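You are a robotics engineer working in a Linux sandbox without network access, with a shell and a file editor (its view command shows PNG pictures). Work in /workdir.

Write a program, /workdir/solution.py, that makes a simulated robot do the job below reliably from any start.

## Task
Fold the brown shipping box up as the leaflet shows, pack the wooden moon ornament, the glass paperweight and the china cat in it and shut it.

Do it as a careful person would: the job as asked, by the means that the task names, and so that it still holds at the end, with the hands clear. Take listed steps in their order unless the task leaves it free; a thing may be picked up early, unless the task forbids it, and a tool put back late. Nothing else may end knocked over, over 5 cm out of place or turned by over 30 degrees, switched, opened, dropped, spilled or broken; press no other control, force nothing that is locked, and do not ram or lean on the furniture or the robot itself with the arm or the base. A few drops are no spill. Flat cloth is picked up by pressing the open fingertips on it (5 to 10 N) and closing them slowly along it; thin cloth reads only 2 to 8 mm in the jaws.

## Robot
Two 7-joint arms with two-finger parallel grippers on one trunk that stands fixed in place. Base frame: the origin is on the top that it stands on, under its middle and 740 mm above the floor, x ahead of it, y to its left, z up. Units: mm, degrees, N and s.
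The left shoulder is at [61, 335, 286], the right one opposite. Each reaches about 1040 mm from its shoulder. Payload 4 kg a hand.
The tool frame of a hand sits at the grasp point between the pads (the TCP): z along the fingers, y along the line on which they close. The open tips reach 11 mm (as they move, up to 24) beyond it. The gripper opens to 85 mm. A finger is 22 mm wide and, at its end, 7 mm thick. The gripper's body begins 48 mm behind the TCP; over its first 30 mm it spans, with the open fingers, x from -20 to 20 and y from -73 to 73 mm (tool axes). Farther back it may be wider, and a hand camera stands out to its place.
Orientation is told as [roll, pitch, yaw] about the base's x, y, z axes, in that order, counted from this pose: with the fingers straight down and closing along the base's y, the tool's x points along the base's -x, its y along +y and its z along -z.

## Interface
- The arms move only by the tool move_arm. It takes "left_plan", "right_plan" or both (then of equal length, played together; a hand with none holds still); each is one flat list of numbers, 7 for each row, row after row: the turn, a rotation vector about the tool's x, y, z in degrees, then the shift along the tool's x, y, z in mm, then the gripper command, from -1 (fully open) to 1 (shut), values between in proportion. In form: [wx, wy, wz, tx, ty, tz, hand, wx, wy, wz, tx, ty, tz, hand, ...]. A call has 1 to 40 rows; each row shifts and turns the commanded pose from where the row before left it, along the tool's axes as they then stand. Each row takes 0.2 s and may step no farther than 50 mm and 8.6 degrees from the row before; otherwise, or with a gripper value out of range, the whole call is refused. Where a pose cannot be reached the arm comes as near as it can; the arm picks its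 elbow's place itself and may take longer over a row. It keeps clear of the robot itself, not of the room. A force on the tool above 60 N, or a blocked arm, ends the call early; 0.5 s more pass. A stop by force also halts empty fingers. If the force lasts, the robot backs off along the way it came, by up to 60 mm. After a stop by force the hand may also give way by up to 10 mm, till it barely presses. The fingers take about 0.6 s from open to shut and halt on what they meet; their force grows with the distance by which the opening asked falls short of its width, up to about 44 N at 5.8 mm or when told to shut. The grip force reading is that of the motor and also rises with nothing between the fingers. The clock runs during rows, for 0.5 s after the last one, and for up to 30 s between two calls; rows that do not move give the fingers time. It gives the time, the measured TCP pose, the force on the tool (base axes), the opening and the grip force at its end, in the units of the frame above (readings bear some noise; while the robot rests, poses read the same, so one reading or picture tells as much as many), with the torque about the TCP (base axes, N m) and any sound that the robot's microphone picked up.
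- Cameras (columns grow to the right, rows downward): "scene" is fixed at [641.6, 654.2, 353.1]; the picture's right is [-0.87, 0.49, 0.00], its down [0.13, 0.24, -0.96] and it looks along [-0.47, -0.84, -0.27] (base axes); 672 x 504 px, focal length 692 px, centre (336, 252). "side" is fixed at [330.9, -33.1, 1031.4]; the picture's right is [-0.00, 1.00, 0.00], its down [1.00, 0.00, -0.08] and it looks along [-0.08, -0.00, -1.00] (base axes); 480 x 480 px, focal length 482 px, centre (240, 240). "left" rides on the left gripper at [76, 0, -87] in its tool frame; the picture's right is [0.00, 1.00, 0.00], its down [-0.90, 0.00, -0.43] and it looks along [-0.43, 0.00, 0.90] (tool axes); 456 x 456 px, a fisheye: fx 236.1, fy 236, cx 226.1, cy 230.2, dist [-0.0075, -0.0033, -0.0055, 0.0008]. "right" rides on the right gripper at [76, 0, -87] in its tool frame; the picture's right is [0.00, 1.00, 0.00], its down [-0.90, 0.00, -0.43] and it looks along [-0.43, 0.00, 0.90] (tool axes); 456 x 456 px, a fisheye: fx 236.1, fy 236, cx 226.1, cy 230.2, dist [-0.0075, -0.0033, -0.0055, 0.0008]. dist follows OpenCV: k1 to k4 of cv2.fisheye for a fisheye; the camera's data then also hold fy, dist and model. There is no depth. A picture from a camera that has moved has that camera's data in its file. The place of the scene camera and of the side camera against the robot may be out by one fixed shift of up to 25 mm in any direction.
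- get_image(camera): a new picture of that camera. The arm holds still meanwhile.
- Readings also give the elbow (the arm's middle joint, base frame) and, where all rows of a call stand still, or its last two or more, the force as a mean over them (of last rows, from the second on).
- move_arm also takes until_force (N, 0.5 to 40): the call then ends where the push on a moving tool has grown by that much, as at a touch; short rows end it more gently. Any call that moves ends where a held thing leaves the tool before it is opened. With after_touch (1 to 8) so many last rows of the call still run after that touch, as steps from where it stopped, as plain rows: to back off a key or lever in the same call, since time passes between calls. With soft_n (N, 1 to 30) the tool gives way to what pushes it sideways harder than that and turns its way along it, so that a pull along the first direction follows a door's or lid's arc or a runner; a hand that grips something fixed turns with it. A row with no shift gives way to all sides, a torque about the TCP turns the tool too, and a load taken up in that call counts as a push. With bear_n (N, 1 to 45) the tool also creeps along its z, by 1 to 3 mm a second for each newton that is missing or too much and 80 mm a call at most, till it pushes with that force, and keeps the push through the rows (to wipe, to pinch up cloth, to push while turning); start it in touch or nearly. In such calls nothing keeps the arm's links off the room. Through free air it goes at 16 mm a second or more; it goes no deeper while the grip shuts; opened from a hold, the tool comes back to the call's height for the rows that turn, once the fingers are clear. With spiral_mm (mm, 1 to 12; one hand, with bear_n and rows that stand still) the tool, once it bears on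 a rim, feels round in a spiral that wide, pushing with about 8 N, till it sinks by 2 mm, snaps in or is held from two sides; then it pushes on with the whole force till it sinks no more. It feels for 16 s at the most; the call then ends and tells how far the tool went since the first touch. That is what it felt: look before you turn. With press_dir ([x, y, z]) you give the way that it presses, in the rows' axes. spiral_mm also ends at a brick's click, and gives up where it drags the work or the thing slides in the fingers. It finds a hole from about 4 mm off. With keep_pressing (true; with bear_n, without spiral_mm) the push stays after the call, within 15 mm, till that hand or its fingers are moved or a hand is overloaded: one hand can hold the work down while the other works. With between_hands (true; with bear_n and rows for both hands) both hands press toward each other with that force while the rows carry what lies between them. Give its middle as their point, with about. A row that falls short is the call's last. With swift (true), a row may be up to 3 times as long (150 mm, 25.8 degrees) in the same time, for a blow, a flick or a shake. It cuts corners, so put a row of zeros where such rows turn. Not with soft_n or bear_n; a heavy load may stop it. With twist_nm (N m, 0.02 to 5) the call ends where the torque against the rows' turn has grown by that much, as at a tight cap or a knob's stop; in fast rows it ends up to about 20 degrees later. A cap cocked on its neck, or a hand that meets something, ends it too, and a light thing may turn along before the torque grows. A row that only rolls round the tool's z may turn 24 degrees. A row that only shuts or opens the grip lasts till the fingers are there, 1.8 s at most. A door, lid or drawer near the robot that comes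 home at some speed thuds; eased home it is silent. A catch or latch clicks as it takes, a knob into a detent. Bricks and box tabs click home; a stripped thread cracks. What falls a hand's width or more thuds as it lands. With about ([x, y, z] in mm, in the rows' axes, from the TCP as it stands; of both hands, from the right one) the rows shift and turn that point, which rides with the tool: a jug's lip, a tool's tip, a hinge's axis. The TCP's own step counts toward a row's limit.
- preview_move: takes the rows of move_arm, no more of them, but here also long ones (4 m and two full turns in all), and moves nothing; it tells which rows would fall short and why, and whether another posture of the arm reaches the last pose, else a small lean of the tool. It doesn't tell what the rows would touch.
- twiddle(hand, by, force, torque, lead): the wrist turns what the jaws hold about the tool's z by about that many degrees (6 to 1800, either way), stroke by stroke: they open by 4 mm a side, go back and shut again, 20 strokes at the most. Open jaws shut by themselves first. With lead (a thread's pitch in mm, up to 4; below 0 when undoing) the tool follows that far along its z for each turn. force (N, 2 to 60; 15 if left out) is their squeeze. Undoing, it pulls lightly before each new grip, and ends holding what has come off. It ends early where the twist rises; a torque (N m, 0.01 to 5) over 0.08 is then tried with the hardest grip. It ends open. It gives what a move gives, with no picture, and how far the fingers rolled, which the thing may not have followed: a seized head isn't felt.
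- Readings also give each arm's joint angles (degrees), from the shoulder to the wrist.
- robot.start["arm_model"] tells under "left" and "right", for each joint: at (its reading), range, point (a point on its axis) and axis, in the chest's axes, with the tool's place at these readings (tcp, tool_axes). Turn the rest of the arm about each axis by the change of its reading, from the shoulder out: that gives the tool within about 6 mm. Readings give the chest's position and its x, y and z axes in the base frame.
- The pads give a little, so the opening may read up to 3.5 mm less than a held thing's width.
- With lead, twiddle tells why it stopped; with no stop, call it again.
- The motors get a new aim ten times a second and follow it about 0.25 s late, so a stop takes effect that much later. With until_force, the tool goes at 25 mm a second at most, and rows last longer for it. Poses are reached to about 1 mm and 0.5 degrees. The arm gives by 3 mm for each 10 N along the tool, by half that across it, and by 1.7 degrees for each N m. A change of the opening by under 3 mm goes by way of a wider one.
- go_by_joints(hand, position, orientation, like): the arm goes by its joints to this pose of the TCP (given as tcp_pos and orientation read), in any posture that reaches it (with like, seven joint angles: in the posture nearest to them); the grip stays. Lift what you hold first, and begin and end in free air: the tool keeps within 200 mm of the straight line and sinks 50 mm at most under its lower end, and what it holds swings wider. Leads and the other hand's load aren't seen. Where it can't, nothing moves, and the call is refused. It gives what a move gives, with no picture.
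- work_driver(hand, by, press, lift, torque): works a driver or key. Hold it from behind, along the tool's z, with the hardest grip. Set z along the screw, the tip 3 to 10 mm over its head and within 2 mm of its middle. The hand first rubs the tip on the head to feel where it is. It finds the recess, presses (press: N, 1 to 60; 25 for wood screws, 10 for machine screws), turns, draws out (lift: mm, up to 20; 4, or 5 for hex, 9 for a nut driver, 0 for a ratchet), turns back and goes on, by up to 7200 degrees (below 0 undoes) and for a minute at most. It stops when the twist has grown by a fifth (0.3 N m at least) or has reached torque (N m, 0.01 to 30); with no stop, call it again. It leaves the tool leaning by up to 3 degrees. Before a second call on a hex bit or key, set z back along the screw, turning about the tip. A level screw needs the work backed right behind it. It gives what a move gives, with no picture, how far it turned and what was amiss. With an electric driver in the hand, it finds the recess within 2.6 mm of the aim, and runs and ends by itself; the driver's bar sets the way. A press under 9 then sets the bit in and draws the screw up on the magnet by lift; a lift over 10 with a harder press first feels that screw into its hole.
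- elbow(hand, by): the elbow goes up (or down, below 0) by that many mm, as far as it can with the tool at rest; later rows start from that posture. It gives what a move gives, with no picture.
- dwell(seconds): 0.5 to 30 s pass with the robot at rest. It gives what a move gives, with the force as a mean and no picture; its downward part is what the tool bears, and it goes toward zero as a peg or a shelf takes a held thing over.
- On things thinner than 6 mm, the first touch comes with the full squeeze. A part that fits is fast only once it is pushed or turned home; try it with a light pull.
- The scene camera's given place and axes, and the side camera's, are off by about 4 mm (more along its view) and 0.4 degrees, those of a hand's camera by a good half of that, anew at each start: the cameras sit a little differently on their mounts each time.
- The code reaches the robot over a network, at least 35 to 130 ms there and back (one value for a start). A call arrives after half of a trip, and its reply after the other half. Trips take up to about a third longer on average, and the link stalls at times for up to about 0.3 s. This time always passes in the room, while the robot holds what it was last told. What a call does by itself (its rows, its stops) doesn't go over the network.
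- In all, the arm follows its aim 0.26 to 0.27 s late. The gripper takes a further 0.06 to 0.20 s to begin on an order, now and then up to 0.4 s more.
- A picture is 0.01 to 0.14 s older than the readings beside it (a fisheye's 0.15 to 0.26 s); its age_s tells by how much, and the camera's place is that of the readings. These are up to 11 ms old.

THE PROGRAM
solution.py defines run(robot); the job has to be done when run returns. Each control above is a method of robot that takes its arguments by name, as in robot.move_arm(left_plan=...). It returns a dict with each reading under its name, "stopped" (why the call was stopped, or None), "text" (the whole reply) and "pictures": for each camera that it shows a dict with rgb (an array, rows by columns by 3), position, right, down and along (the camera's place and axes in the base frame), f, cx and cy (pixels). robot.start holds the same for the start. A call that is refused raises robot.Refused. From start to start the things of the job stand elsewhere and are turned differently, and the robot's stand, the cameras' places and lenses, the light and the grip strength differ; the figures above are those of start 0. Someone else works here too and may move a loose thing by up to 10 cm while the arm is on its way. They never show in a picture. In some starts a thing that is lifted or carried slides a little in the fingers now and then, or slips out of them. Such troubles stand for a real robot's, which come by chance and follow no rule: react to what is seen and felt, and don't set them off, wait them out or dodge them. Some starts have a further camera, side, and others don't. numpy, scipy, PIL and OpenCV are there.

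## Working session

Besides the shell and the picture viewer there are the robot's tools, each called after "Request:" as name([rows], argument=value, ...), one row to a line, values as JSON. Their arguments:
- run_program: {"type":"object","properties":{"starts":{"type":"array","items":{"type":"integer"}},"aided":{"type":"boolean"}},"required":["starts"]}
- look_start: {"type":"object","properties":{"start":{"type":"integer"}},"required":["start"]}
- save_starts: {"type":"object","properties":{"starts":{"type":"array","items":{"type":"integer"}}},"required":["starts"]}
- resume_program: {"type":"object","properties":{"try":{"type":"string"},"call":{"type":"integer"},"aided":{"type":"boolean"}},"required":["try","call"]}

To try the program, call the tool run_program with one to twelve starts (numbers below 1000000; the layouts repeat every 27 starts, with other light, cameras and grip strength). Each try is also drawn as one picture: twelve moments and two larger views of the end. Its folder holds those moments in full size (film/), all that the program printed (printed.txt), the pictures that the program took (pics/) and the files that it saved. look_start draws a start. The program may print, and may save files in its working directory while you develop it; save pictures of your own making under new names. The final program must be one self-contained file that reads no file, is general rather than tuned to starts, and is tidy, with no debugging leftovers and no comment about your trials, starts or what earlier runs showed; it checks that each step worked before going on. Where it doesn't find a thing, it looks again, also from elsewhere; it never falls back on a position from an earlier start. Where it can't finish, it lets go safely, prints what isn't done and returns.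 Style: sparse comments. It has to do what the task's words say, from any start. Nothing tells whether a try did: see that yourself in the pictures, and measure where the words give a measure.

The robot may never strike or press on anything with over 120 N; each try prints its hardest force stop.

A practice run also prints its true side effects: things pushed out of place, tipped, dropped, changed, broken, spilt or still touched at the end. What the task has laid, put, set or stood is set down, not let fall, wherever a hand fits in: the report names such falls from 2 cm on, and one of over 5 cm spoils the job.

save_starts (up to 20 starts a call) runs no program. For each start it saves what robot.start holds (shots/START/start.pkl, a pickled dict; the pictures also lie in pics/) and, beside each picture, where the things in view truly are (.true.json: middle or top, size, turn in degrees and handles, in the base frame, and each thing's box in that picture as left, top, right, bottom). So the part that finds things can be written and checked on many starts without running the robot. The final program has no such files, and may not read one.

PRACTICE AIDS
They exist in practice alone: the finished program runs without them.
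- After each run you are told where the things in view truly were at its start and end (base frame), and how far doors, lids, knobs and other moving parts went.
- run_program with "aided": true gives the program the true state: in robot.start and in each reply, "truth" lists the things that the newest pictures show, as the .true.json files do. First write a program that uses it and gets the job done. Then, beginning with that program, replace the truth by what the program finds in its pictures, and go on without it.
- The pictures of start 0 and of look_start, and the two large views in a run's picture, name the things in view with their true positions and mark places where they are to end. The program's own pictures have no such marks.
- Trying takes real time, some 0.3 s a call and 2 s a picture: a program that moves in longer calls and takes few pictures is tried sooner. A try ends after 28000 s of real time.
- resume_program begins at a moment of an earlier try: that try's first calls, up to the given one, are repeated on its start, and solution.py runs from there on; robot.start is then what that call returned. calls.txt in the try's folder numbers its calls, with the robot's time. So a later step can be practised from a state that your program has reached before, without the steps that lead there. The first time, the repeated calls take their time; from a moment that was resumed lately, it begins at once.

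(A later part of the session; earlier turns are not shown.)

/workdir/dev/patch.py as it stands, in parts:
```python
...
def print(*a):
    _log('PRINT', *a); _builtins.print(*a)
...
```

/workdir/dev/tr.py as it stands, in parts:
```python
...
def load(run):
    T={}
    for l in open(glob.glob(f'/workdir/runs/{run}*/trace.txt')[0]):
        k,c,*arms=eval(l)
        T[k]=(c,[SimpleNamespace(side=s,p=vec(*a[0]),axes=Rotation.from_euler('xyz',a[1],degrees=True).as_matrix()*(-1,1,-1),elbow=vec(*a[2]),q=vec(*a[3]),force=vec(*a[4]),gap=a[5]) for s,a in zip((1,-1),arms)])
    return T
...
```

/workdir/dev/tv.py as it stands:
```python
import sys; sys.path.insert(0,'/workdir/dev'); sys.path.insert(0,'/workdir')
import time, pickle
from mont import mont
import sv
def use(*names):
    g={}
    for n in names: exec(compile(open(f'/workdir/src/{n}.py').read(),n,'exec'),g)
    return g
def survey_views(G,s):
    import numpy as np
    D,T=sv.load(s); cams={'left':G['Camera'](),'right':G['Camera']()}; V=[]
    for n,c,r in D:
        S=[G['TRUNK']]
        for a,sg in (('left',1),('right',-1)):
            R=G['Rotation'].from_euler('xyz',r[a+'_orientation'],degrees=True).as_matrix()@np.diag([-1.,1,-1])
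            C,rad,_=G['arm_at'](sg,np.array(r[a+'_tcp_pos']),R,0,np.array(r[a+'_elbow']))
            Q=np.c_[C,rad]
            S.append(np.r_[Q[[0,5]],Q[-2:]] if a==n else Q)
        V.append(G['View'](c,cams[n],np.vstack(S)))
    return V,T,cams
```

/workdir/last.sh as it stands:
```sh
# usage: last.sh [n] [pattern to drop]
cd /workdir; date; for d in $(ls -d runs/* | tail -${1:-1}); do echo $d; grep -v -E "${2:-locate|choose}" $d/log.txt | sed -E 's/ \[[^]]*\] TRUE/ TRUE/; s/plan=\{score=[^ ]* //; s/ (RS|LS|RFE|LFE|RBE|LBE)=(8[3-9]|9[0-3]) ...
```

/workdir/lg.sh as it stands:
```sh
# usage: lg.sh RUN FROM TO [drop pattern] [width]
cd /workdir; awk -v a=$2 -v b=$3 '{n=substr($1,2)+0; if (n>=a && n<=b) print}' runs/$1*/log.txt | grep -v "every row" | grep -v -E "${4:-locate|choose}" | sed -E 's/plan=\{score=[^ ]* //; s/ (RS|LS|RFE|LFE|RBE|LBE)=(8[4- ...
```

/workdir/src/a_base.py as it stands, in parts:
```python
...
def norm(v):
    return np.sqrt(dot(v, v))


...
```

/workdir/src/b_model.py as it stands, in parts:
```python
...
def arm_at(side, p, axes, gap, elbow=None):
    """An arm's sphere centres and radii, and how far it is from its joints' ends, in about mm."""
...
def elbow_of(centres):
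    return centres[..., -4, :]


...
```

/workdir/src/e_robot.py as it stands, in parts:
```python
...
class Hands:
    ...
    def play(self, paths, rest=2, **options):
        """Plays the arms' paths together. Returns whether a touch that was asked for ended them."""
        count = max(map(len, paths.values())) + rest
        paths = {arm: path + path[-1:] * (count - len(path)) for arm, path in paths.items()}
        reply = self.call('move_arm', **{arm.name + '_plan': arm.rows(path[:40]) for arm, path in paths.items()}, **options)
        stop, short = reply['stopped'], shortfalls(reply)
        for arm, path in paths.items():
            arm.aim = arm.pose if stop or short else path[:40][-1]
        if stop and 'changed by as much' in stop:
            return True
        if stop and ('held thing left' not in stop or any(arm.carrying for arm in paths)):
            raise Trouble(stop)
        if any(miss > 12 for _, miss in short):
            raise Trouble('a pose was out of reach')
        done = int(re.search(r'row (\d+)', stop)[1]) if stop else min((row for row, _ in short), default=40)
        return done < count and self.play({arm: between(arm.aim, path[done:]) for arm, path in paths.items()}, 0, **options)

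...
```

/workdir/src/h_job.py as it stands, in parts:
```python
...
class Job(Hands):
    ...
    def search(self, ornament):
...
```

View /workdir/runs/076_start64/film/07_757s.png

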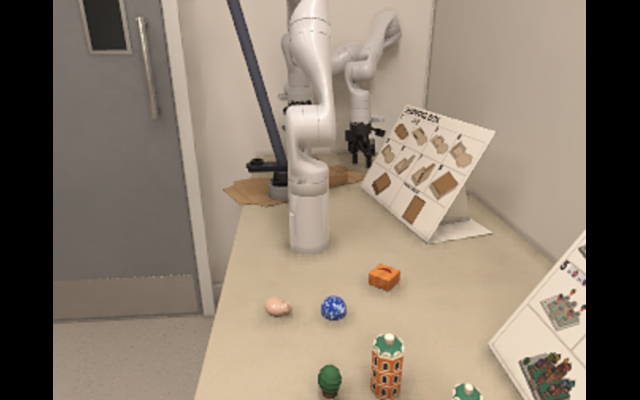

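```bash
cd /workdir; ls runs/076_start64/pics | head -12; ls runs/076_start64/pics | wc -l; cat dev/og.py | head -20; cat dev/me.py | head -40
```

```text
000_left.json
000_left.png
000_right.json
000_right.png
000_scene.json
000_scene.png
000_side.json
000_side.png
010_left.json
010_left.png
011_right.json
011_right.png
364
"""python3 og.py RUN : open-ground masks of the survey"""
from lk import *
def survey(run):
    d=glob.glob(f'/workdir/runs/{run}*')[0]; n=int([l for l in open(d+'/log.txt') if ' survey ' in l][0].split()[0][1:])
    calls=[c for c in sorted(int(f[-7:-4]) for f in glob.glob(d+'/look???.pkl')) if c<=n]
    V=[];cams={}
    for c in calls:
        v,t,b,D=load(run,c); V+=v
        for x in v: cams[x.name]=x.camera
    for x in V: x.camera=cams[x.name]
    R=pickle.load(open(d+'/room.pkl','rb'))
    return V,Box(*R['box']),R,D['truth']
if __name__=='__main__':
    V,box,R,T=survey(sys.argv[1]); learn_colours(V[:6],box); ims=[]
    for v in V:
        im=v.lens['rgb'][...,::-1].copy(); m=(open_ground(v,box)>12000)&v.clear; im[m]=im[m]*.6+np.array([0,100,0]); ims.append(im)
    mont(ims,'/workdir/m1.png',4,400,[v.name for v in V])
"""python3 me.py : how well the map covers the true things"""
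from og import *
def surveys():
    seen={}
    for d in sorted(glob.glob('/workdir/runs/*/room.pkl')):
        r=d.split('/')[-2]; s=int(r.split('start')[1])
        if int(r[:3])>=65 and glob.glob(d[:-8]+'look009.pkl'): seen[s]=r
    return seen
def all_truth(run):
    T={}
    d=glob.glob(f'/workdir/runs/{run}*')[0]
    for f in sorted(glob.glob(d+'/look0[0-3]?.pkl')):
        for n,t in pickle.load(open(f,'rb'))['truth'].items():
            if len(t.get('size',()))==3 and 'shipping' not in n and not any(w in n for w in('moon','paperweight','cat')): T[n,round(t['centre'][1]/100) if n=='leaflet' else 0]=t
    return list(T.values())
def surface(t):
    F=Frame(*t['centre'][:2],t['yaw'])
    if t['name']=='leaflet': return F.point([(u,-96.5+z/1.8,z) for u in range(-210,211,30) for z in (5,60,120,180,230,262)])
    return F.point([(0,0,t['centre'][2]+t['size'][2]/2)])
if __name__=='__main__':
  for s,r in surveys().items():
    V,box,R,T=survey(r); learn_colours(V[:6],box); room=Room(); room.map(V,box,[vec(*p[:2],0) for p in R['ornaments'] if p]); out=[]
    things=Field(room.things,room.ground[0,0],room.CELL); small=[]
    for t in all_truth(r):
        P=surface(t); P=P[(np.abs(P[:,1])<850)&(P[:,0]>-240)]
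        if len(P): (out if t['name']=='leaflet' else small).append(round(float(things(P[None]).max())))
    near=room.things[25:85,50:150,:28]<=0
    print(s,s%27,'leaflets',out,'small',max(small,default=0),'filled',int(near.sum()),'front',room.front,'rear',room.rear,flush=True)
```

```bash
cd /workdir/dev; cat > sw.py <<'E'
"""python3 sw.py PREFIX... : large elbow swings in move_arm calls"""
from tr import *
import re
for d in sorted(sum([glob.glob(f'/workdir/runs/{p}*') for p in sys.argv[1:]],[])):
    run=d.split('/')[-1]; T=load(run); L=[(int(l.split()[0][1:]),l) for l in open(d+'/log.txt') if re.search(' (plan|slide|carry) ',l)]
    prev=None
    for k,(c,arms) in T.items():
        if prev and c=='move_arm':
            for a,b in zip(prev,arms):
                off=norm(b.elbow-elbow_of(arm_at(b.side,b.p,b.axes,0)[0])); off0=norm(a.elbow-elbow_of(arm_at(a.side,a.p,a.axes,0)[0]))
                if off>130 and off-off0>50:
                    s=[l for n,l in L if n<=k]; s=re.sub(r'plan=.*','',s[-1].strip())[4:60] if s else ''
                    print(run,k,b.side,'off %.0f>%.0f'%(off0,off),'bend %.0f>%.0f'%(a.q[5],b.q[5]),'z %.0f'%b.p[2],'elb',b.elbow,s)
        prev=arms
E
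python3 sw.py 075 076 | cut -c1-150 > /tmp/sw.txt; wc -l /tmp/sw.txt; awk '{for(i=1;i<=NF;i++) if($i=="z" && $(i+1)<200) print}' /tmp/sw.txt | head -70
```

```text
50 /tmp/sw.txt
075_start58 83 -1 off 5>211 bend 12>50 z 55 elb [ 383. -250.  548.] 151s slide place=(240,90,90) stop=(240,90,450) 
075_start64 82 1 off 8>171 bend 14>54 z 55 elb [248.  33. 521.] 160s slide place=(20,-140,0) stop=(40,-80,80) 
076_start64 78 1 off 9>179 bend 15>53 z 56 elb [256.  37. 518.] 153s slide place=(20,-140,0) stop=(40,-80,80) 
076_start64 395 1 off 2>331 bend 11>60 z 30 elb [419. 443. 482.]  616s plan step=raising the front 
076_start64 435 1 off 2>334 bend 11>61 z 30 elb [418. 444. 475.]  703s plan step=raising the front 
076_start72 610 -1 off 6>177 bend 41>71 z 152 elb [ 281. -182.  612.]  1036s carry 
076_start76 154 -1 off 8>135 bend 36>51 z 53 elb [ 45. -16. 563.]  286s slide place=(160,60,20) stop=(160,60,20) 
076_start79 499 -1 off 33>155 bend 22>55 z 55 elb [266. -98. 571.]  826s slide place=(250,-100,0) stop=(200,-20,-30) 
```

```bash
cd /workdir/dev; cat > sb.py <<'E'
from tr import *
import re
from collections import defaultdict
S=defaultdict(list)
for d in sorted(sum([glob.glob(f'/workdir/runs/{p}*') for p in sys.argv[1:]],[])):
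    run=d.split('/')[-1]; T=load(run); L=[(int(l.split()[0][1:]),re.sub(r'.*?(plan step=|slide|carry)','',re.sub(r'(plan=|place=).*','',l.strip())) or l.split()[2]) for l in open(d+'/log.txt') if re.search(' (plan|slide|carry) ',l)]
    M={}
    for k,(c,arms) in T.items():
        s=[(n,l) for n,l in L if n<=k]
        if c=='move_arm' and s:
            for b in arms:
                if b.p[2]<100: M[s[-1]]=min(M.get(s[-1],99),abs(b.q[5]))
    for (n,l),m in M.items(): S[l.strip()[-22:] or 'slide/carry'].append(m)
for l,v in S.items(): v=np.array(v); print(l.ljust(24),len(v),'<8:',(v<8).sum(),'<12:',(v<12).sum(),'<16:',(v<16).sum(),'<20',(v<20).sum())
E
python3 sb.py 075 076; cd ..; bash lg.sh 076_start83 540 900 "choose|locate|sight" 200 | grep -v -E "^#[0-9]+ [0-9]+s (tuck|shut)" | tail -40
```

```text
slide/carry              219 <8: 1 <12: 9 <16: 21 <20 51
lding the left side up   21 <8: 0 <12: 2 <16: 6 <20 9
ding the right side up   24 <8: 1 <12: 2 <16: 7 <20 9
the right front ear in   23 <8: 0 <12: 1 <16: 4 <20 5
 the left front ear in   21 <8: 0 <12: 1 <16: 4 <20 10
g the left back ear in   21 <8: 1 <12: 1 <16: 5 <20 13
 the right back ear in   21 <8: 1 <12: 1 <16: 5 <20 9
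raising the front        24 <8: 13 <12: 17 <16: 18 <20 19
rolling the front over   25 <8: 5 <12: 6 <16: 12 <20 14
locking the front        31 <8: 3 <12: 6 <16: 7 <20 14
creasing the left wing   21 <8: 1 <12: 2 <16: 3 <20 7
creasing the flap        24 <8: 0 <12: 0 <16: 1 <20 5
reasing the right wing   21 <8: 1 <12: 1 <16: 2 <20 5
lifting the lid          21 <8: 0 <12: 0 <16: 1 <20 9
raising the back         21 <8: 0 <12: 0 <16: 0 <20 2
creasing the lid         20 <8: 0 <12: 0 <16: 3 <20 6
tucking the wings in     20 <8: 0 <12: 1 <16: 3 <20 6
shutting the lid         20 <8: 0 <12: 0 <16: 0 <20 5
#694 1132s grasp gap=47.8 force=(-0,0,-0) 
#707 1152s set z=-0.50 gap=47.8 
#711 1155s DONE packing the glass paperweight [181 48 195.9 FW=88 WT=73 IW=92 BW=43 FL=99 RW=49 LW=42] TRUE [182 49 -164.0 FW=89 WT=90 IW=89 BW=43 FL=95 RW=47 LW=40]
#711 1155s options step=packing the china cat least=0 now=0 best=() 
#711 1155s carry margin=19.4 side=1 work={yaw=180 lean=0} help={spot=0}} yaw=0 
#722 1180s grasp gap=40.9 force=(0,0,1) 
#734 1199s set z=0.00 gap=40.9 
#738 1202s DONE packing the china cat [181 50 196.0 FW=89 WT=73 IW=92 BW=42 FL=99 RW=49 LW=41] TRUE [182 49 -164.0 FW=89 WT=90 IW=89 BW=42 FL=95 RW=47 LW=40]
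#738 1202s options step=lid least=0 now=0 best=() 
#738 1202s plan step=lid margin=19.9 side=-1 work={x=0 yaw=90 tilt=0} help={x=-45 yaw=-90 tilt=-15 lean=-4}} 
#766 1242s DONE lid [182 49 196.0 FW=89 WT=73 IW=92 BW=49 LID=24 FL=100 RW=50 LW=44] TRUE [182 49 -164.0 FW=89 WT=90 IW=89 BW=91 LID=26 FL=95 RW=46 LW=40]
#766 1242s options step=tucking the wings in least=0 now=40 best=(((150,120,0),0)) 
#776 1260s slide place=(150,120,0) stop=(120,160,280) margin=10.9 side=-1 work={spot=(50,-73) turn=180 lean=0} help={spot=0}} 
#791 1286s slide place=(150,120,0) stop=(150,120,360) margin=20.0 side=-1 work={spot=(99,0) turn=0 lean=0} help={spot=0}} 
#799 1302s plan step=tucking the wings in margin=14.4 side=-1 work={across=1 yaw=0 tilt=0} help={across=-1 yaw=0 tilt=0}} 
#812 1326s move_arm left(row 4: joint 4 at its end; short by 8.0 mm and 1.0 degrees)
#813 1327s move_arm left(row 1: joint 4 at its end; short by 6.0 mm and 1.0 degrees)
#814 1328s move_arm left(row 1: joint 4 at its end; short by 5.0 mm and 1.0 degrees)
#815 1329s move_arm left(row 1: joint 4 at its end; short by 12.0 mm and 1.0 degrees)
#816 1330s move_arm left(row 1: the arm would meet the robot's body; short by 13.0 mm and 1.0 degrees)
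#816 1330s PRINT While tucking the wings in: a pose was out of reach.
#818 1330s FAILED tucking the wings in [148 124 359.3 FW=89 WT=64 IW=93 BW=46 LID=25 FL=100 RW=52 LW=50] TRUE [150 124 0.0 FW=89 WT=88 IW=91 BW=45 LID=25 FL=95 RW=46 LW=40]
#818 1330s options step=tucking the wings in least=0 now=0 best=() 
#818 1330s plan step=tucking the wings in margin=10.1 side=-1 work={across=1 yaw=180 tilt=0} help={across=-1 yaw=0 tilt=0}} 
#834 1359s move_arm left(row 1: the arm would meet the robot's body; short by 10.0 mm and 0.0 degrees)
#835 1360s move_arm left(row 1: the arm would meet the robot's body; short by 14.0 mm and 0.0 degrees)
#835 1360s PRINT While tucking the wings in: a pose was out of reach.
#837 1360s FAILED tucking the wings in [146 129 358.7 FW=87 WT=62 IW=94 BW=46 LID=27 FL=100 RW=48 LW=51] TRUE [150 124 0.0 FW=89 WT=88 IW=91 BW=45 LID=25 FL=95 RW=46 LW=40]
#837 1360s options step=tucking the wings in least=0 now=2.4 best=() 
#837 1360s plan step=tucking the wings in margin=7.4 side=-1 work={across=1 yaw=180 tilt=16} help={across=-1 yaw=0 tilt=0}} 
#846 1374s move_arm left(row 1: the arm would meet the robot's body; short by 9.0 mm and 0.0 degrees)
#847 1375s move_arm left(row 1: the arm would meet the robot's body; short by 11.0 mm and 0.0 degrees)
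#848 1376s move_arm left(row 1: the arm would meet the robot's body; short by 14.0 mm and 0.0 degrees)
#848 1376s PRINT While tucking the wings in: a pose was out of reach.
#850 1376s FAILED tucking the wings in [146 129 359.5 RS=83 LS=95 RFE=82 FW=83 WT=57 IW=95 BW=47 LID=27 FL=100 RW=47 LW=50] TRUE [149 124 0.0 FW=89 WT=88 IW=91 BW=46 LID=25 FL=95 RW=46 LW=40]
#850 1376s options step=tucking the wings in least=0 now=1.4 best=() 
#850 1376s plan step=tucking the wings in margin=8.5 side=-1 work={across=1 yaw=0 tilt=-16} help={across=-1 yaw=0 tilt=0}} 
#877 1418s DONE tucking the wings in [143 123 361.0 FW=93 WT=55 IW=96 BW=81 LID=77 FL=98 RW=88 LW=88] TRUE [145 126 1.0 FW=89 WT=88 IW=91 BW=47 LID=73 FL=95 RW=87 LW=88]
#877 1418s options step=shutting the lid least=0 now=0 best=() 
#877 1418s plan step=shutting the lid margin=20.0 side=1 work={x=0 yaw=0 tilt=0} help={spot=0}} 
```

```bash
cd /workdir/dev; python3 tr.py 076_start83 809 810 811 812 813 814 815 816 833 834 835 846 847 848 | grep -v "^ *\[.*zzz" | cut -c1-170; sed -n 200,332p ../src/f_plan.py
```

```text
812 move_arm real: camera-b110 164 camera-b150 167 camera-body 176 | top: camera-b110 164
    [ -2. 257. 148.] yaw -1 [ -3. -17.] F [ 0.  0. -1.] q [  89.    2.  -27.  145.   -5.   50. -112.] elbow [ 65. 322. 706.] off [ 8. -3. -1.]
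    [300. 255. 141.] yaw -0 [  3. -16.] F [ 1.  0. -0.] q [ 64.  43.   3.  76. -16.  49. -54.] elbow [189. -74. 592.] off [-2. -1. -1.]
813 move_arm real: camera-b110 162 camera-b150 166 camera-body 174 | top: camera-b110 162
    [ -2. 257. 147.] yaw -1 [ -3. -17.] F [ 0. -0.  0.] q [  76.    3.  -40.  145.   -4.   49. -113.] elbow [ 71. 314. 706.] off [ 14. -10.  -1.]
    [299. 256. 140.] yaw -0 [  3. -16.] F [ 0. -0.  0.] q [ 65.  43.   3.  76. -16.  49. -54.] elbow [189. -74. 592.] off [-1. -2. -1.]
814 move_arm real: camera-b110 163 camera-b150 167 camera-body 175 | top: camera-b110 163
    [ -2. 257. 146.] yaw -1 [ -3. -17.] F [1. 1. 0.] q [  68.    4.  -49.  145.   -2.   49. -114.] elbow [ 74. 313. 708.] off [18. -9.  1.]
    [300. 255. 140.] yaw -1 [  3. -16.] F [-0. -0.  1.] q [ 64.  43.   3.  76. -16.  49. -54.] elbow [189. -74. 592.] off [-2. -1. -1.]
815 move_arm real: camera-b110 150 camera-b150 155 camera-body 162 | top: camera-b110 150
    [ -1. 257. 145.] yaw -1 [ -3. -17.] F [ 0.  0. -0.] q [  57.    6.  -61.  145.   -0.   48. -117.] elbow [ 88. 302. 703.] off [ 32. -19.  -3.]
    [287. 256. 140.] yaw -0 [  3. -16.] F [-1. -0. -0.] q [ 65.  43.   3.  77. -16.  49. -55.] elbow [186. -74. 592.] off [ 1. -2. -2.]
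816 move_arm real: camera-b110 145 camera-b150 150 up2-wrist 155 | top: camera-b110 145
    [  1. 257. 144.] yaw -1 [ -3. -16.] F [-0.  0.  1.] q [  45.   10.  -76.  145.    6.   48. -126.] elbow [117. 289. 700.] off [ 61. -33.  -7.]
    [284. 253. 142.] yaw -0 [  3. -16.] F [ 0. -1.  0.] q [ 66.  42.   3.  78. -15.  48. -55.] elbow [179. -76. 599.] off [-3.  0.  1.]
833 move_arm real: camera-camera 96 cam-camera 139 cam-camera 139 | top: camera-camera 96
    [  1. 256. 143.] yaw -1 [ -3. -17.] F [1. 1. 0.] q [  61.    6.  -57.  145.    0.   48. -117.] elbow [ 88. 294. 705.] off [ 35. -21.  -2.]
    [299. 252. 144.] yaw 180 [  3. -17.] F [-0.  0. -0.] q [ 62.  42.  -0.  78. -14.  47. 125.] elbow [194. -83. 597.] off [ 5. -3. -1.]
834 move_arm real: camera-camera 82 cam-camera 126 cam-camera 126 | top: camera-camera 82
    [  2. 256. 143.] yaw -1 [ -3. -17.] F [0. 0. 0.] q [  55.    8.  -63.  145.    2.   48. -119.] elbow [ 95. 298. 702.] off [ 41. -18.  -4.]
    [287. 252. 144.] yaw 180 [  3. -17.] F [ 0. -1.  0.] q [ 64.  42.  -0.  80. -14.  46. 124.] elbow [187. -84. 601.] off [ 4. -4. -0.]
835 move_arm real: camera-camera 80 cam-camera 124 cam-camera 124 | top: camera-camera 80
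    [  2. 256. 143.] yaw -1 [ -3. -17.] F [-0. -1.  0.] q [  56.    8.  -63.  145.    2.   48. -119.] elbow [ 95. 296. 705.] off [ 42. -20.  -2.]
    [285. 250. 145.] yaw 180 [  3. -17.] F [ 0. -0. -0.] q [ 64.  41.  -1.  80. -14.  45. 124.] elbow [187. -87. 605.] off [ 6. -5.  1.]
846 move_arm real: camera-camera 87 camera-cam 127 cam-camera 128 | top: camera-camera 87
    [  2. 257. 145.] yaw -1 [ -3. -18.] F [-0. -0.  0.] q [  94.    4.  -20.  145.   -4.   50. -110.] elbow [ 65. 307. 703.] off [13. -3. -3.]
    [287. 259. 145.] yaw 179 [ 3. -2.] F [-1. -0.  0.] q [ 67.  51.   0.  56.  -4.  72. 113.] elbow [191. -27. 550.] off [4. 0. 0.]
847 move_arm real: camera-camera 80 cam-camera 121 camera-cam 122 | top: camera-camera 80
    [  4. 256. 145.] yaw -1 [ -3. -18.] F [ 0.  0. -0.] q [  94.    4.  -20.  145.   -4.   50. -109.] elbow [ 65. 307. 703.] off [13. -3. -3.]
    [283. 256. 147.] yaw 179 [ 3. -2.] F [ 0. -0.  0.] q [ 67.  50.   0.  58.  -4.  71. 113.] elbow [190. -36. 552.] off [ 5. -5. -2.]
848 move_arm real: camera-camera 75 cam-camera 116 camera-cam 118 | top: camera-camera 75
    [  5. 256. 145.] yaw -1 [ -3. -18.] F [ 0. -0. -0.] q [  94.    4.  -20.  145.   -4.   50. -109.] elbow [ 65. 307. 703.] off [13. -4. -3.]
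    [280. 253. 148.] yaw 179 [ 3. -2.] F [0. 0. 0.] q [ 68.  50.   0.  60.  -4.  70. 113.] elbow [188. -34. 559.] off [ 6. -0. -0.]
        found, budget = {}, 120
        for k in [k for k in self.finds[::-1] if cells[k]] + list(self.order[cells[self.order]][:1500]):
            found[k] = self.prospect(step, PLACES[k])
            budget -= 1 if found[k] > LEAST - 60 else .05
            if found[k] >= self.GOOD or budget < 0:
                break
        for seeds in 5, 4, 3, 2, 1, 1, 1:
            if max(found.values()) < self.GOOD:
                tops = PLACES[sorted(found, key=found.get)[-seeds:]]
                found |= {k: self.prospect(step, PLACES[k]) for k in cell_of(tops[:, None] + MOVES).ravel() if cells[k]}
        top = max(found, key=found.get)
        self.finds = [k for k in self.finds if k != top] + [top] * int(found[top] > LEAST)
        return found[top]

    def want(self, score):
        return max(0, self.GOOD - score, self.GOOD - 2 * score) + self.HOPELESS * (score < LEAST)

    def lack(self, groups, cells, limit):
        """The least room that the steps will lack in all, up to a limit, with the box free to slide among these places."""
        least = limit if groups else 0
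        for step in groups[0] if groups else ():
            regions = self.regions(step, groups)[1]
            sizes = np.bincount(regions[cells & (regions > 0)], minlength=1)
            for region in np.argsort(-sizes)[:3]:
                if sizes[region] and least > 1:
                    want = self.want(self.best(step, cells & (regions == region)))
                    if want < least - 1:
                        least = min(least, want + self.lack_after(groups, step, region, least - want))
        return least

    def lack_after(self, groups, step, region, limit):
        others = tuple(other for other in groups[0] if other is not step)
        lack, bound = self.lacks.get((step, others, region), (0, 0))
        if bound <= lack < limit:
            cells = (self.regions(step, groups)[0] == region) & (region > 0)
            lack = self.lack([others] * bool(others) + groups[1:], cells, limit)
            self.lacks[step, others, region] = lack, limit
        return lack

    def lack_from(self, groups, step, place, limit):
        """What a step lacks at a place and the later ones will then lack, up to a limit."""
        want = self.want(self.prospect(step, place))
        if want < limit:
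            want += self.lack_after(groups, step, self.regions(step, groups)[1][cell_of(place)], limit - want)
        return min(want, limit)

    def targets(self, groups, slides, limit):
        """Places and what is lacking from there on, best first: good for one of the next steps, and for many after it."""
        values, lacks = {}, {}

        def rate(places):
            places = np.array([place for place in places if tuple(place) not in values and on_grid(place)]).reshape(-1, 3)
            for place in places[slides.enough(places, leeway(slides.patches, places, self.room))] if len(places) else ():
                length = slides.lengths[slides.nearest(place)]
                if length < np.inf:
                    lacks[tuple(place)] = lack = min(self.lack_from(groups, step, place, limit) for step in groups[0])
                    scores = (score for group in groups for score in sorted((self.prospect(step, place) for step in group), reverse=True))
                    least = next(scores)
                    values[tuple(place)] = 2 * min(least, 16) - 4 * lack - length
                    while least > 0 and lack < limit:
                        least = min(least, next(scores, 0))
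                        values[tuple(place)] += np.clip(least, 0, 14)
            return sorted(values, key=values.get, reverse=True)

        reached = np.flatnonzero(slides.lengths < np.inf)
        order = reached[np.argsort(np.random.default_rng(0).random(len(reached)) * (slides.lengths[reached] + 6))]
        known = [place for (step, *place), score in self.scores.items() if step in groups[0] and score > LEAST]
        known = [slides.box.place + (place - slides.box.place) * slides.free for place in [*known[-150:], *PLACES[self.finds]]]
        ranked = rate([*known, *slides.places[order[:150]]])
        for seeds, size in ((5, 1), (4, 1), (3, 1), (2, 1), (2, .5), (1, .5), (1, .25)):
            ranked = rate([seed + move * slides.free * size for seed in ranked[:seeds] for move in MOVES])
        return [(vec(*place), lacks[place]) for place in ranked]


def as_state(side, pose):
    """A pose as fingertip position, yaw and lean, with the yaw counted the way the wrist can turn."""
    yaw, lean = yaw_and_lean(pose[1])
    outward = bearing(pose[0] - WRIST * pose[1][:, 2] - SHOULDERS[side])
    return np.r_[tip_of(pose), outward + wrap(yaw - outward), lean]


def as_poses(states):
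    axes = down(states[..., 3], states[..., 4:])
    return states[..., :3] - axes @ TIP, axes


def route(side, start, goal, gap, room, card, other, load=False):
    """A free way for one arm, as poses at short steps, or None. A load is kept low."""
    a, b = as_state(side, start), as_state(side, goal)
    floor, tree = min(a[2], b[2]), cKDTree(card) if len(card) else None
    pace = vec(45, 45, 40, 8, 8, 8)

    def rate(ways):
        states = (ways[:, :-1, None] + np.linspace(0, 1, 11)[:, None] * np.diff(ways, axis=1)[:, :, None]).reshape(len(ways), -1, 6)
        p, axes = as_poses(states)
        margins, centres, radii = room.margin(side, p, axes, gap)
        margins = np.minimum(margins, arms_apart(centres, radii, *other))
        if load:
            centres, radii = np.concatenate([p[:, :, None], centres], 2), np.r_[26, radii]
            margins = np.minimum(margins, room.distance(p) - 30)
        if tree:
            margins = np.minimum(margins, (tree.query(centres[:, :, :17], distance_upper_bound=90)[0] - radii[:17]).min(-1))
        from_ends = [margins[:, k, None] - 1 + norm((states - end) / pace) * 6 for k, end in ((0, a), (-1, b))]
        wanted = np.minimum(np.minimum(*from_ends), 14 if load else 22)
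        lack = np.maximum(wanted - margins, 0)
        rows = (np.abs(np.diff(ways, axis=1)) / pace).max(-1).sum(1)
        fit = (margins > np.minimum(wanted, 8) - 4).all(1)
        return rows + 2 * lack.max(1) + 3 * lack.mean(1) + 100 * ~fit + load * states[..., 2].mean(1) / 3, fit

    ways = []
    for height, bulge in product((0, 70, 130, 200, 270, 340), (None, 270, 340, 420)):
        first, last = (np.r_[end[:2], max(end[2], height), end[3:]] for end in (a, b))
        middle = (first + last) / 2
        if bulge:
            headings = [bearing(end[:3] - SHOULDERS[side]) for end in (a, b)]
            middle[:2] = SHOULDERS[side][:2] + toward(np.mean(headings), bulge)
        ways.append([a, first, middle, last, b])
    ways, chance = np.array(ways), np.random.default_rng(0)
    costs, fit = rate(ways)
    for attempt in range(14):
        order = costs.argsort()[:6]
        ways, costs, fit = ways[order], costs[order], fit[order]
        if fit[0] and attempt >= (5 if load else 0):
            break
        tried = np.repeat(ways, 12, 0)
        tried[:, 1:-1] += chance.normal(size=(len(tried), 3, 6)) * pace * chance.uniform(.1, 1.5, (len(tried), 3, 1)) * (1, 1, 1, 2, .8, .8)
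        tried[:, 1:-1, 2], tried[..., 4:] = np.maximum(tried[:, 1:-1, 2], floor), np.clip(tried[..., 4:], -50, 50)
        ways, (costs, fit) = np.vstack([ways, tried]), (np.r_[old, new] for old, new in zip((costs, fit), rate(tried)))
    if not fit[costs.argmin()]:
        return None
    way = ways[costs.argmin()]
    states = [np.linspace(u, v, int((np.abs(v - u) / pace).max()) + 2)[1:] for u, v in zip(way, way[1:]) if norm(v - u) > 1]
    return between(start, list(zip(*as_poses(np.vstack(states))))) if states else [goal]
```

```bash
cd /workdir; sed -n 312,495p src/g_steps.py
```

```text
    @staticmethod
    def pose(way, y, z, lean=0):
        return reach_to((way.x, y, z), way.yaw, (way.tilt, lean))

    def path(self, way):
        return [self.pose(way, -186, 8), self.pose(way, -80, 84), self.pose(way, -30, 68),
                self.pose(way, -28, 35, 12), self.pose(way, -46, 15, 12)]

    def motion(self, job, arm, way):
        def stroke(*points, lean=12, step=6, **options):
            job.move(arm, *[job.box.pose(self.pose(way, *point, lean)) for point in points], step=step, **options)
            job.note('roll', at=points[-1], force=job.box.axes.T @ arm.force)

        stroke((-186, 8), lean=0, step=25)
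        stroke((-126, 8), lean=0, until_force=2.5)
        radius = -88 - job.box.local(tip_of(arm.pose))[1]
        arc = [(-88 - radius * cosd(t), 8 + max(.9 * radius, 30) * sind(t)) for t in range(10, 91, 10)]
        stroke(*arc, (-87, 82), (-73, 84), (-59, 80), (-51, 75), (-44, 71), (-37, 69), (-30, 68), lean=0, step=20)
        # The edge now lies under the fingertip, which draws the front back off the ears.
        stroke((-31, 67), (-34, 63), (-36, 58), (-36, 50))
        for point in (-35, 42), (-35, 35), (-36, 28), (-39, 22), (-44, 18):
            stroke(point)
            if norm(arm.force) > 20:
                break
        job.dwell(2)
        stroke((-30, point[1] + 10), (-30, 55))

    def done(self, job):
        job.choose(FRONTS)
        return job.box.angles['front'] > 30 and job.box.angles['rim'] > 32


class LockFront(RollOver):
    """Takes the inner wall down with one finger, squeezes it to the front and presses the rim till the tabs are home."""
    name, result, gap = 'locking the front', {'front': 89, 'rim': 89, 'inner': 90}, 42
    footing = Step.footing

    @cached_property
    def work(self):
        return self.role(styles(x={0: 0, 15: 1, -15: 1}, yaw={0: 0, 180: 0}, tilt=tilts(12, 24)), ())

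    def pose(self, way, y, z, lean=0, gap=gap):
        """By the inner finger's pad."""
        return reach_to((way.x, y, z + abs(way.tilt) / 5), way.yaw, (way.tilt, lean), (0, gap / 2))

    def path(self, way):
        return [self.pose(way, -135, 12, -14), self.pose(way, -80, 50, -14), self.pose(way, -39, 35),
                self.pose(way, -50, 5), self.pose(way, -68, 5, 0, 9)]

    def motion(self, job, arm, way):
        def stroke(*points, lean=0, step=8):
            job.move(arm, *[job.box.pose(self.pose(way, *point, lean, max(arm.opening, 9))) for point in points], step=step)
            job.note('roll', at=points[-1], force=job.box.axes.T @ arm.force, gap=arm.gap)
            if norm(arm.force) > 26:
                raise Trouble('the inner wall jammed')

        stroke((-135, 12), (-122, 12), (-105, 26), (-86, 34), lean=-14, step=15)
        job.dwell(1)
        # The outer finger runs lower, so it stands the front up again before the inner one gets to the edge.
        stroke((-86, 46), (-80, 49.5), (-62, 49.5), lean=-14)
        stroke((-48, 49), (-38, 47), lean=-14)
        stroke((-39, 35))
        stroke((-40, 26), (-43, 18))
        stroke((-46, 11), (-49, 5))
        for arm.opening, y, z in ((36, -53, 4.5), (28, -57, 4.5), (0, -68, 5.5), (0, -68, 5.5)):
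            stroke((y, z))
        if arm.gap > 12:
            stroke((-68, 11), step=2)
        squeezed = arm.gap < 12
        job.grip(arm, 22 if squeezed else self.gap)
        job.lift(arm, 70)
        if not squeezed:
            raise Trouble('the inner wall would not come to the front')
        arm.opening = 0
        job.touch(arm, job.box.pose(reach_to((way.x, -73, 48 + abs(way.tilt) / 5), way.yaw, (way.tilt, 0))), above=10)
        for _ in range(7):
            if arm.force[2] < 22:
                job.move(arm, shifted(arm.aim, -3 * UP))
        job.note('rim', z=tip_of(arm.pose)[2], force=arm.force, clicks=job.clicks)

    def done(self, job):
        if job.choose([self.result, *FRONTS]) or job.clicks < 2:
            return False
        job.box = job.box.folded(self.result)
        return True


class LiftLid(Step):
    """Lifts the lid by its flap till the back's crease takes a set, so that a finger can get under its edge."""
    name, result, press, gap = 'lifting the lid', {'back': 8}, 25, 30

    def shapes(self):
        return [self.before.folded({'back': angle}) for angle in (0, 18, 36)]

    @cached_property
    def work(self):
        return self.role(styles(x={0: 0, 35: 1, -35: 1}, yaw={0: 0, 180: 0}, tilt=tilts(14, 28)), ())

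    @cached_property
    def help(self):
        return holding({(0, -20): 0, (-35, -20): .5, (35, -20): .5}, np.vstack([shape.raised() for shape in self.shapes()]))

    @staticmethod
    def pose(way, angle):
        p, axes = reach_to((way.x, 261, 20), way.yaw, (way.tilt, -8), end=14 * UP)
        hinge = vec(way.x, 76.5, 1.5)
        return hinge + turn(X, angle) @ (p - hinge) * (1 + angle / 1500), turn(X, .9 * angle) @ axes

    def path(self, way):
        return [self.pose(way, 0), self.pose(way, 36), self.pose(way, 16)]

    def motion(self, job, arm, way):
        def stroke(angles):
            job.move(arm, *[job.box.pose(self.pose(way, angle)) for angle in angles])

        start = job.box.pose(self.pose(way, min(job.box.angles['back'], 12) / 2))
        job.move(arm, raised_to(start, 70), start, step=15, rest=0)
        job.grip(arm, 0)
        if 1 < arm.gap < 7:
            stroke(range(4, 37, 4))
            job.dwell(3)
            stroke(range(32, 15, -4))
        held = 1 < arm.gap < 7
        job.grip(arm, self.gap)
        job.move(arm, shifted(arm.aim, -55 * arm.aim[1][:, 2]))
        if not held:
            raise Trouble('the fingers missed the flap')

    def done(self, job):
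        return self.finished


def lid_edge(way, angle, lean, length=189, drop=15):
    """A closed hand behind the far edge of the lid, with the back and lid raised as one."""
    y, z = vec(76.5, 1.5 - drop) + toward(angle, length)
    return reach_to((way.x, y, max(z, 4 + abs(way.tilt) / 12)), way.yaw, (way.tilt, lean), (0, -11))


class BackUp(LiftLid):
    """Pushes the back up from behind. The hand leans outward, so that the lid's edge rides up the fingers."""
    name, result, gap = 'raising the back', {'back': 41}, 0

    def shapes(self):
        return [self.before.folded({'back': angle}) for angle in (8, 30, 60, 90)]

    @cached_property
    def work(self):
        return self.role(styles(x={0: 0, 35: 1, -35: 1}, yaw={90: 0, -90: 4}, tilt=tilts(14, 28), lean={16: 0, 7: 5}), ())

    @staticmethod
    def pose(way, angle):
        return lid_edge(way, angle, max(way.lean, (angle - 40) / 3.4), 187 - way.lean / 2.3, 19)

    def path(self, way):
        return [shifted(self.pose(way, 5), 24 * Y), self.pose(way, 50), self.pose(way, 94)]

    def motion(self, job, arm, way):
        def stroke(*poses):
            job.move(arm, *[job.box.pose(pose) for pose in poses], step=30)

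        stroke(self.path(way)[0], *[self.pose(way, t) for t in (5, 7, 10, 13, 17, 23, 30, 40, 50, 60, 70, 80, 88, 94)])
        job.dwell(5)
        stroke(*[self.pose(way, t) for t in (80, 70, 60, 50, 40, 32)], shifted(self.pose(way, 32), vec(0, 25, 70)))

    def done(self, job):
        return job.measure('back', range(0, 71, 5)) > 28

    def set_back(self, job):
        return job.box.angles['back'] < 20


class Carry(Step):
    """Takes an ornament and sets it down elsewhere. The hand keeps its lean, so the ornament stays upright."""
    gap, LEANS = 70, tilts(12, 24, 34, 44)

    @staticmethod
    def grasp(frame, yaw, lean, z):
        return frame.pose(reach_to((0, 0, z + 13 + abs(lean) / 7), yaw, toward(yaw, lean), end=10 * UP))

    def setting_down(self, frame, yaws, **options):
        return Role(styles(yaw=yaws, lean=self.LEANS), lambda way: [self.grasp(frame, way.yaw, way.lean, z) for z in (65, 3)],
                    gap=self.gap, **options)

    def consider(self, job):
```

```bash
cd /workdir; grep -H -E "FAILED|STOP|PRINT" runs/076*/log.txt | grep -v -E "start64|start83|folded, packed" | sed -E 's/runs\///; s/\/log.txt//; s/ (RS|LS|RFE|LFE|RBE|LBE)=(8[3-9]|9[0-3])//g' | cut -c1-210
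```

```text
076_start69:#107 198s PRINT While setting the wooden moon ornament aside: it was moved.
076_start69:#111 202s FAILED setting the wooden moon ornament aside [164 120 173.2] TRUE [164 118 173.0]
076_start69:#280 506s FAILED folding the right front ear in [150 25 84.4 LS=94 RFE=49 RBE=-38 LBE=-31] TRUE [150 24 85.0 RFE=53 RBE=-38 LBE=-32]
076_start72:#703 1227s PRINT Looking again, as the box was moved.
076_start76:#586 1031s PRINT Looking again, as a finger came down on the wall.
076_start78:#130 244s FAILED folding the right side up [216 95 141.8 RS=24 LFE=-25 LBE=-23] TRUE [215 94 142.0 RS=13 LFE=-24 LBE=-24]
076_start79:#121 211s STOP stopped in row 2 (right hand): the force on the tool passed its limit at 60 N (the readings are from after the stop); the commanded pose is now the measured one
076_start79:#121 211s PRINT While folding the right side up: stopped in row 2 (right hand): the force on the tool passed its limit at 60 N (the readings are from after the stop); the commanded pose is now the m
076_start79:#126 215s FAILED folding the right side up [177 149 -50.2 RS=5 LFE=-29 LBE=-28] TRUE [178 150 -50.0 LFE=-30 RBE=1 LBE=-30]
076_start79:#139 235s STOP stopped in row 5 (right hand): the force on the tool passed its limit at 60 N (the readings are from after the stop); the commanded pose is now the measured one
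076_start79:#139 235s PRINT While folding the right side up: stopped in row 5 (right hand): the force on the tool passed its limit at 60 N (the readings are from after the stop); the commanded pose is now the m
076_start79:#144 240s FAILED folding the right side up [177 155 -49.6 RS=6 LFE=-30 LBE=-28] TRUE [178 156 -50.0 LFE=-30 RBE=1 LBE=-30]
076_start80:#308 543s FAILED rolling the front over [236 -9 -192.4 RBE=95 FW=12 WT=96 IW=11] TRUE [236 -10 168.0 RBE=94 FW=51 WT=48 IW=35]
076_start80:#528 920s PRINT While packing the wooden moon ornament: it was moved.
076_start80:#532 924s FAILED packing the wooden moon ornament [238 -12 -192.2 FW=90 WT=83 IW=91 BW=44 FL=95 RW=51 LW=47] TRUE [239 -11 168.0 RBE=94 FW=89 WT=88 IW=91 BW=42 FL=96 RW=47 LW=42]
076_start81:#305 522s STOP stopped in row 3 (right hand): the held thing left the tool; the commanded pose is now the measured one
076_start82:#312 549s STOP stopped in row 3 (left hand): the force on the tool passed its limit at 60 N (the readings are from after the stop); the commanded pose is now the measured one
076_start82:#312 549s PRINT While locking the front: stopped in row 3 (left hand): the force on the tool passed its limit at 60 N (the readings are from after the stop); the commanded pose is now the measured o
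076_start82:#313 550s STOP stopped in row 5 (right hand): the held thing left the tool; the commanded pose is now the measured one
076_start82:#317 553s FAILED locking the front [264 -377 0.2 FW=52 WT=57 IW=45] TRUE [264 -376 0.0 FW=52 WT=48 IW=39 BW=3]
076_start82:#353 611s FAILED locking the front [267 -382 -0.0 RS=95 FW=58 WT=74 IW=35] TRUE [266 -379 0.0 FW=52 WT=52 IW=61 BW=2 LID=-1]
076_start82:#438 752s FAILED creasing the flap [275 -384 1.5 FW=81 WT=77 IW=93 FL=24 LW=39] TRUE [277 -386 2.0 FW=89 WT=92 IW=87 BW=2 FL=6 RW=1 LW=36]
076_start84:#588 1021s PRINT While packing the glass paperweight: it was moved.
076_start84:#592 1025s FAILED packing the glass paperweight [307 428 61.7 RS=94 RBE=81 FW=88 WT=72 IW=92 BW=41 FL=95 RW=44 LW=43] TRUE [307 425 62.0 FW=89 WT=92 IW=88 BW=40 FL=96 RW=45 LW=47]
```

```bash
cd /workdir; bash lg.sh 076_start79 105 160 "choose|locate" 200; cd dev; python3 tr.py 076_start79 113 114 115 116 117 118 119 120 121 122 | grep -v real | cut -c1-130;  python3 tr.py 076_start79 136 137 138 139 | grep -v real | cut -c1-130; sed -n 112,123p ../runs/076_start79/calls.txt | cut -c1-200
```

```text
#121 211s STOP stopped in row 2 (right hand): the force on the tool passed its limit at 60 N (the readings are from after the stop); the commanded pose is now the measured one
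#121 211s PRINT While right side up: stopped in row 2 (right hand): the force on the tool passed its limit at 60 N (the readings are from after the stop); the commanded pose is now the measured one.
#126 215s FAILED right side up [177 149 -50.2 RS=5 LFE=-29 LBE=-28] TRUE [178 150 -50.0 LFE=-30 RBE=1 LBE=-30]
#126 215s options step=right side up least=0 now=0 best=() 
#126 215s plan step=right side up margin=20.0 side=1 work={along=35 yaw=0 tilt=12} help={spot=(-26,0) yaw=180 lean=(-0,-20)}} 
#139 235s STOP stopped in row 5 (right hand): the force on the tool passed its limit at 60 N (the readings are from after the stop); the commanded pose is now the measured one
#139 235s PRINT While right side up: stopped in row 5 (right hand): the force on the tool passed its limit at 60 N (the readings are from after the stop); the commanded pose is now the measured one.
#144 240s FAILED right side up [177 155 -49.6 RS=6 LFE=-30 LBE=-28] TRUE [178 156 -50.0 LFE=-30 RBE=1 LBE=-30]
#144 240s options step=right side up least=0 now=0 best=() 
#144 240s plan step=right side up margin=19.8 side=-1 work={along=0 yaw=180 tilt=12} help={spot=(-60,-45) yaw=270 lean=(14,-14)}} 
    [289.  17. 133.] yaw -50 [ 5. 13.] F [1. 0. 0.] q [ 42.  22.  -2. 119. -21.  36.  22.] elbow [179. 230. 676.] off [ 6.  8. -0.
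    [157. 153.  37.] yaw 130 [-15. -13.] F [-0. -1. -1.] q [ 94.  40.   8. 113.  35.  17.  10.] elbow [ 50. -58. 604.] off [-20.  
    [289.  17. 133.] yaw -50 [ 5. 13.] F [-0.  1. -1.] q [ 42.  22.  -2. 119. -21.  36.  22.] elbow [179. 230. 676.] off [ 6.  8. 
    [158. 153.  27.] yaw 130 [-15. -13.] F [-1.  0.  1.] q [ 94.  42.  10. 113.  35.  15.   9.] elbow [ 45. -48. 599.] off [-26.  
    [289.  17. 133.] yaw -50 [ 5. 13.] F [-0.  1.  0.] q [ 42.  22.  -2. 119. -21.  36.  22.] elbow [179. 230. 676.] off [ 6.  8. 
    [158. 153.  25.] yaw 130 [-16. -13.] F [ -3. -13.  40.] q [ 95.  42.  11. 114.  36.  13.   8.] elbow [ 38. -48. 599.] off [-32
    [288.  19.  33.] yaw -50 [ 5. 12.] F [0. 1. 1.] q [ 37.  36.  -9. 124. -26.  17.  31.] elbow [260. 184. 624.] off [23. 23. -4.
    [158. 154.  25.] yaw 130 [-16. -13.] F [ -3. -14.  43.] q [ 96.  42.  11. 114.  36.  13.   8.] elbow [ 38. -47. 597.] off [-32
    [289.  19.  25.] yaw -50 [ 5. 13.] F [1. 0. 1.] q [ 36.  37. -10. 124. -26.  16.  31.] elbow [268. 184. 621.] off [26. 28. -2.
    [158. 154.  25.] yaw 130 [-16. -13.] F [ -2. -14.  42.] q [ 96.  42.  11. 114.  36.  13.   8.] elbow [ 38. -47. 597.] off [-32
    [281.  31.  26.] yaw -50 [ 4. 13.] F [ 9. -7.  3.] q [ 34.  37. -12. 128. -27.  12.  33.] elbow [271. 197. 625.] off [31. 34. 
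    [157. 158.  25.] yaw 130 [-16. -14.] F [-4. -7. 40.] q [ 96.  42.  11. 113.  36.  13.   8.] elbow [ 38. -48. 598.] off [-31.  
    [279.  35.  26.] yaw -50 [ 4. 13.] F [ 1. -0. -0.] q [ 34.  36. -12. 128. -27.  12.  33.] elbow [275. 196. 625.] off [36. 33. 
    [155. 161.  26.] yaw 130 [-15. -15.] F [ 0. -1.  4.] q [ 96.  42.  12. 113.  36.  12.   7.] elbow [ 35. -49. 598.] off [-34.  
    [279.  34. 134.] yaw -50 [ 4. 13.] F [0. 0. 0.] q [ 39.  20.  -4. 123. -20.  33.  23.] elbow [172. 244. 681.] off [10.  8. -2.
    [156. 161.  26.] yaw 130 [-15. -15.] F [ 1. -0.  3.] q [ 96.  42.  12. 113.  36.  12.   7.] elbow [ 35. -49. 598.] off [-34.  
    [312.  52.  33.] yaw -50 [ 5. 12.] F [ 1.  0. -0.] q [ 30.  36. -10. 124. -24.  19.  36.] elbow [276. 214. 625.] off [22. 30. 
    [155. 166.  25.] yaw 130 [-16. -14.] F [ -3. -11.  39.] q [ 95.  43.  10. 111.  36.  15.   7.] elbow [ 39. -47. 594.] off [-28
    [313.  51.  25.] yaw -50 [ 5. 12.] F [0. 0. 0.] q [ 29.  37. -10. 124. -24.  17.  36.] elbow [286. 207. 622.] off [25. 28. -2.
    [156. 166.  25.] yaw 129 [-16. -14.] F [ -2. -10.  43.] q [ 95.  43.  10. 111.  36.  15.   7.] elbow [ 42. -47. 596.] off [-26
    [307.  65.  25.] yaw -50 [ 5. 13.] F [1. 1. 0.] q [ 26.  37. -12. 127. -25.  14.  38.] elbow [288. 220. 626.] off [29. 34. -2.
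    [155. 168.  27.] yaw 130 [-16. -14.] F [-0. -1.  5.] q [ 95.  43.   9. 111.  36.  16.   7.] elbow [ 42. -47. 596.] off [-25.  
112 199.0 s preview_move
113 200.6 s move_arm
114 202.4 s move_arm
115 203.8 s move_arm
116 203.9 s get_image
117 204.1 s get_image
118 206.3 s move_arm
119 207.9 s move_arm
120 209.8 s move_arm
121 210.7 s move_arm
122 212.6 s move_arm
123 214.0 s move_arm
```

```bash
cd /workdir/dev; cat > st.py <<'E'
"""python3 st.py PREFIX... : first-try statistics by step"""
import glob,re,sys
from collections import defaultdict,Counter
S=defaultdict(Counter)
for d in sorted(sum([glob.glob(f'/workdir/runs/{p}*') for p in sys.argv[1:]],[])):
    plan=None; why=''
    for l in open(d+'/log.txt'):
        if re.search(r' (plan|carry) ',l): plan=l; why=''
        if ' PRINT ' in l: why='60N' if '60 N' in l else l.strip().split(': ')[-1][:30]
        m=re.search(r' (DONE|FAILED) ([a-z ]+)',l)
        if m and plan:
            name=re.sub(r'(left|right|front ear|back ear|wooden moon ornament|glass paperweight|china cat) ?','',m[2]).strip()
            lean='lean' if re.search(r'help=\{spot=\([^)]*\) yaw=\d+ lean=\((?!-?0,-?0)',plan) else 'up'
            S[name][lean,m[1] if m[1]=='DONE' else why or 'fail']+=1
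for n,c in S.items(): print(n,dict(sorted(c.items())))
E
python3 st.py 070 071 072 073 074 075 076
```

```text
Traceback (most recent call last):
  File "/workdir/dev/st.py", line 7, in <module>
    for l in open(d+'/log.txt'):
             ~~~~^^^^^^^^^^^^^^
FileNotFoundError: [Errno 2] No such file or directory: '/workdir/runs/071_start54/log.txt'
```

```bash
cd /workdir/dev; python3 st.py 070 073 074 075 076
```

```text
folding the side up {('lean', '60N'): 4, ('lean', 'DONE'): 57, ('lean', 'fail'): 2, ('up', '60N'): 1, ('up', 'DONE'): 9, ('up', 'fail'): 1}
folding the in {('lean', 'DONE'): 68, ('lean', 'a pose was out of reach.'): 1, ('lean', 'fail'): 1, ('up', 'DONE'): 64}
raising the front {('lean', 'DONE'): 29, ('lean', 'fail'): 1, ('up', 'DONE'): 5, ('up', 'fail'): 2, ('up', 'the arm was blocked (upper arm'): 2}
rolling the front over {('lean', 'DONE'): 33, ('lean', 'fail'): 3, ('lean', 'the hand felt nothing of the f'): 1, ('up', 'DONE'): 1}
locking the front {('lean', '60N'): 2, ('lean', 'DONE'): 29, ('lean', 'fail'): 4, ('lean', 'the hand felt nothing where it'): 13, ('lean', 'the inner wall jammed.'): 3, ('lean', 'the inner wall would not come '): 2, ('up', 'DONE'): 1, ('up', 'fail'): 1, ('up', 'the hand felt nothing where it'): 4}
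creasing the flap {('lean', 'DONE'): 21, ('lean', 'a pose was out of reach.'): 1, ('lean', 'fail'): 3, ('lean', 'the hand felt nothing where it'): 1, ('up', 'DONE'): 8}
creasing the wing {('lean', 'DONE'): 47, ('up', 'DONE'): 11}
raising the back {('lean', 'DONE'): 18, ('lean', 'fail'): 1, ('lean', 'there is no free way for the h'): 1, ('up', 'DONE'): 10, ('up', 'fail'): 3}
packing the {('up', '60N'): 1, ('up', 'DONE'): 78, ('up', 'it was moved.'): 7, ('up', 'the fingers missed it.'): 4, ('up', 'the held thing left the tool; '): 1, ('up', 'there is no free way for the h'): 5}
creasing the lid {('up', 'DONE'): 26}
tucking the wings in {('up', 'DONE'): 26, ('up', 'a pose was out of reach.'): 3}
shutting the lid {('up', 'DONE'): 26}
setting the aside {('up', 'DONE'): 18, ('up', 'it was moved.'): 2, ('up', 'the held thing left the tool; '): 1}
lifting the lid {('lean', 'DONE'): 17, ('up', 'DONE'): 7}
```

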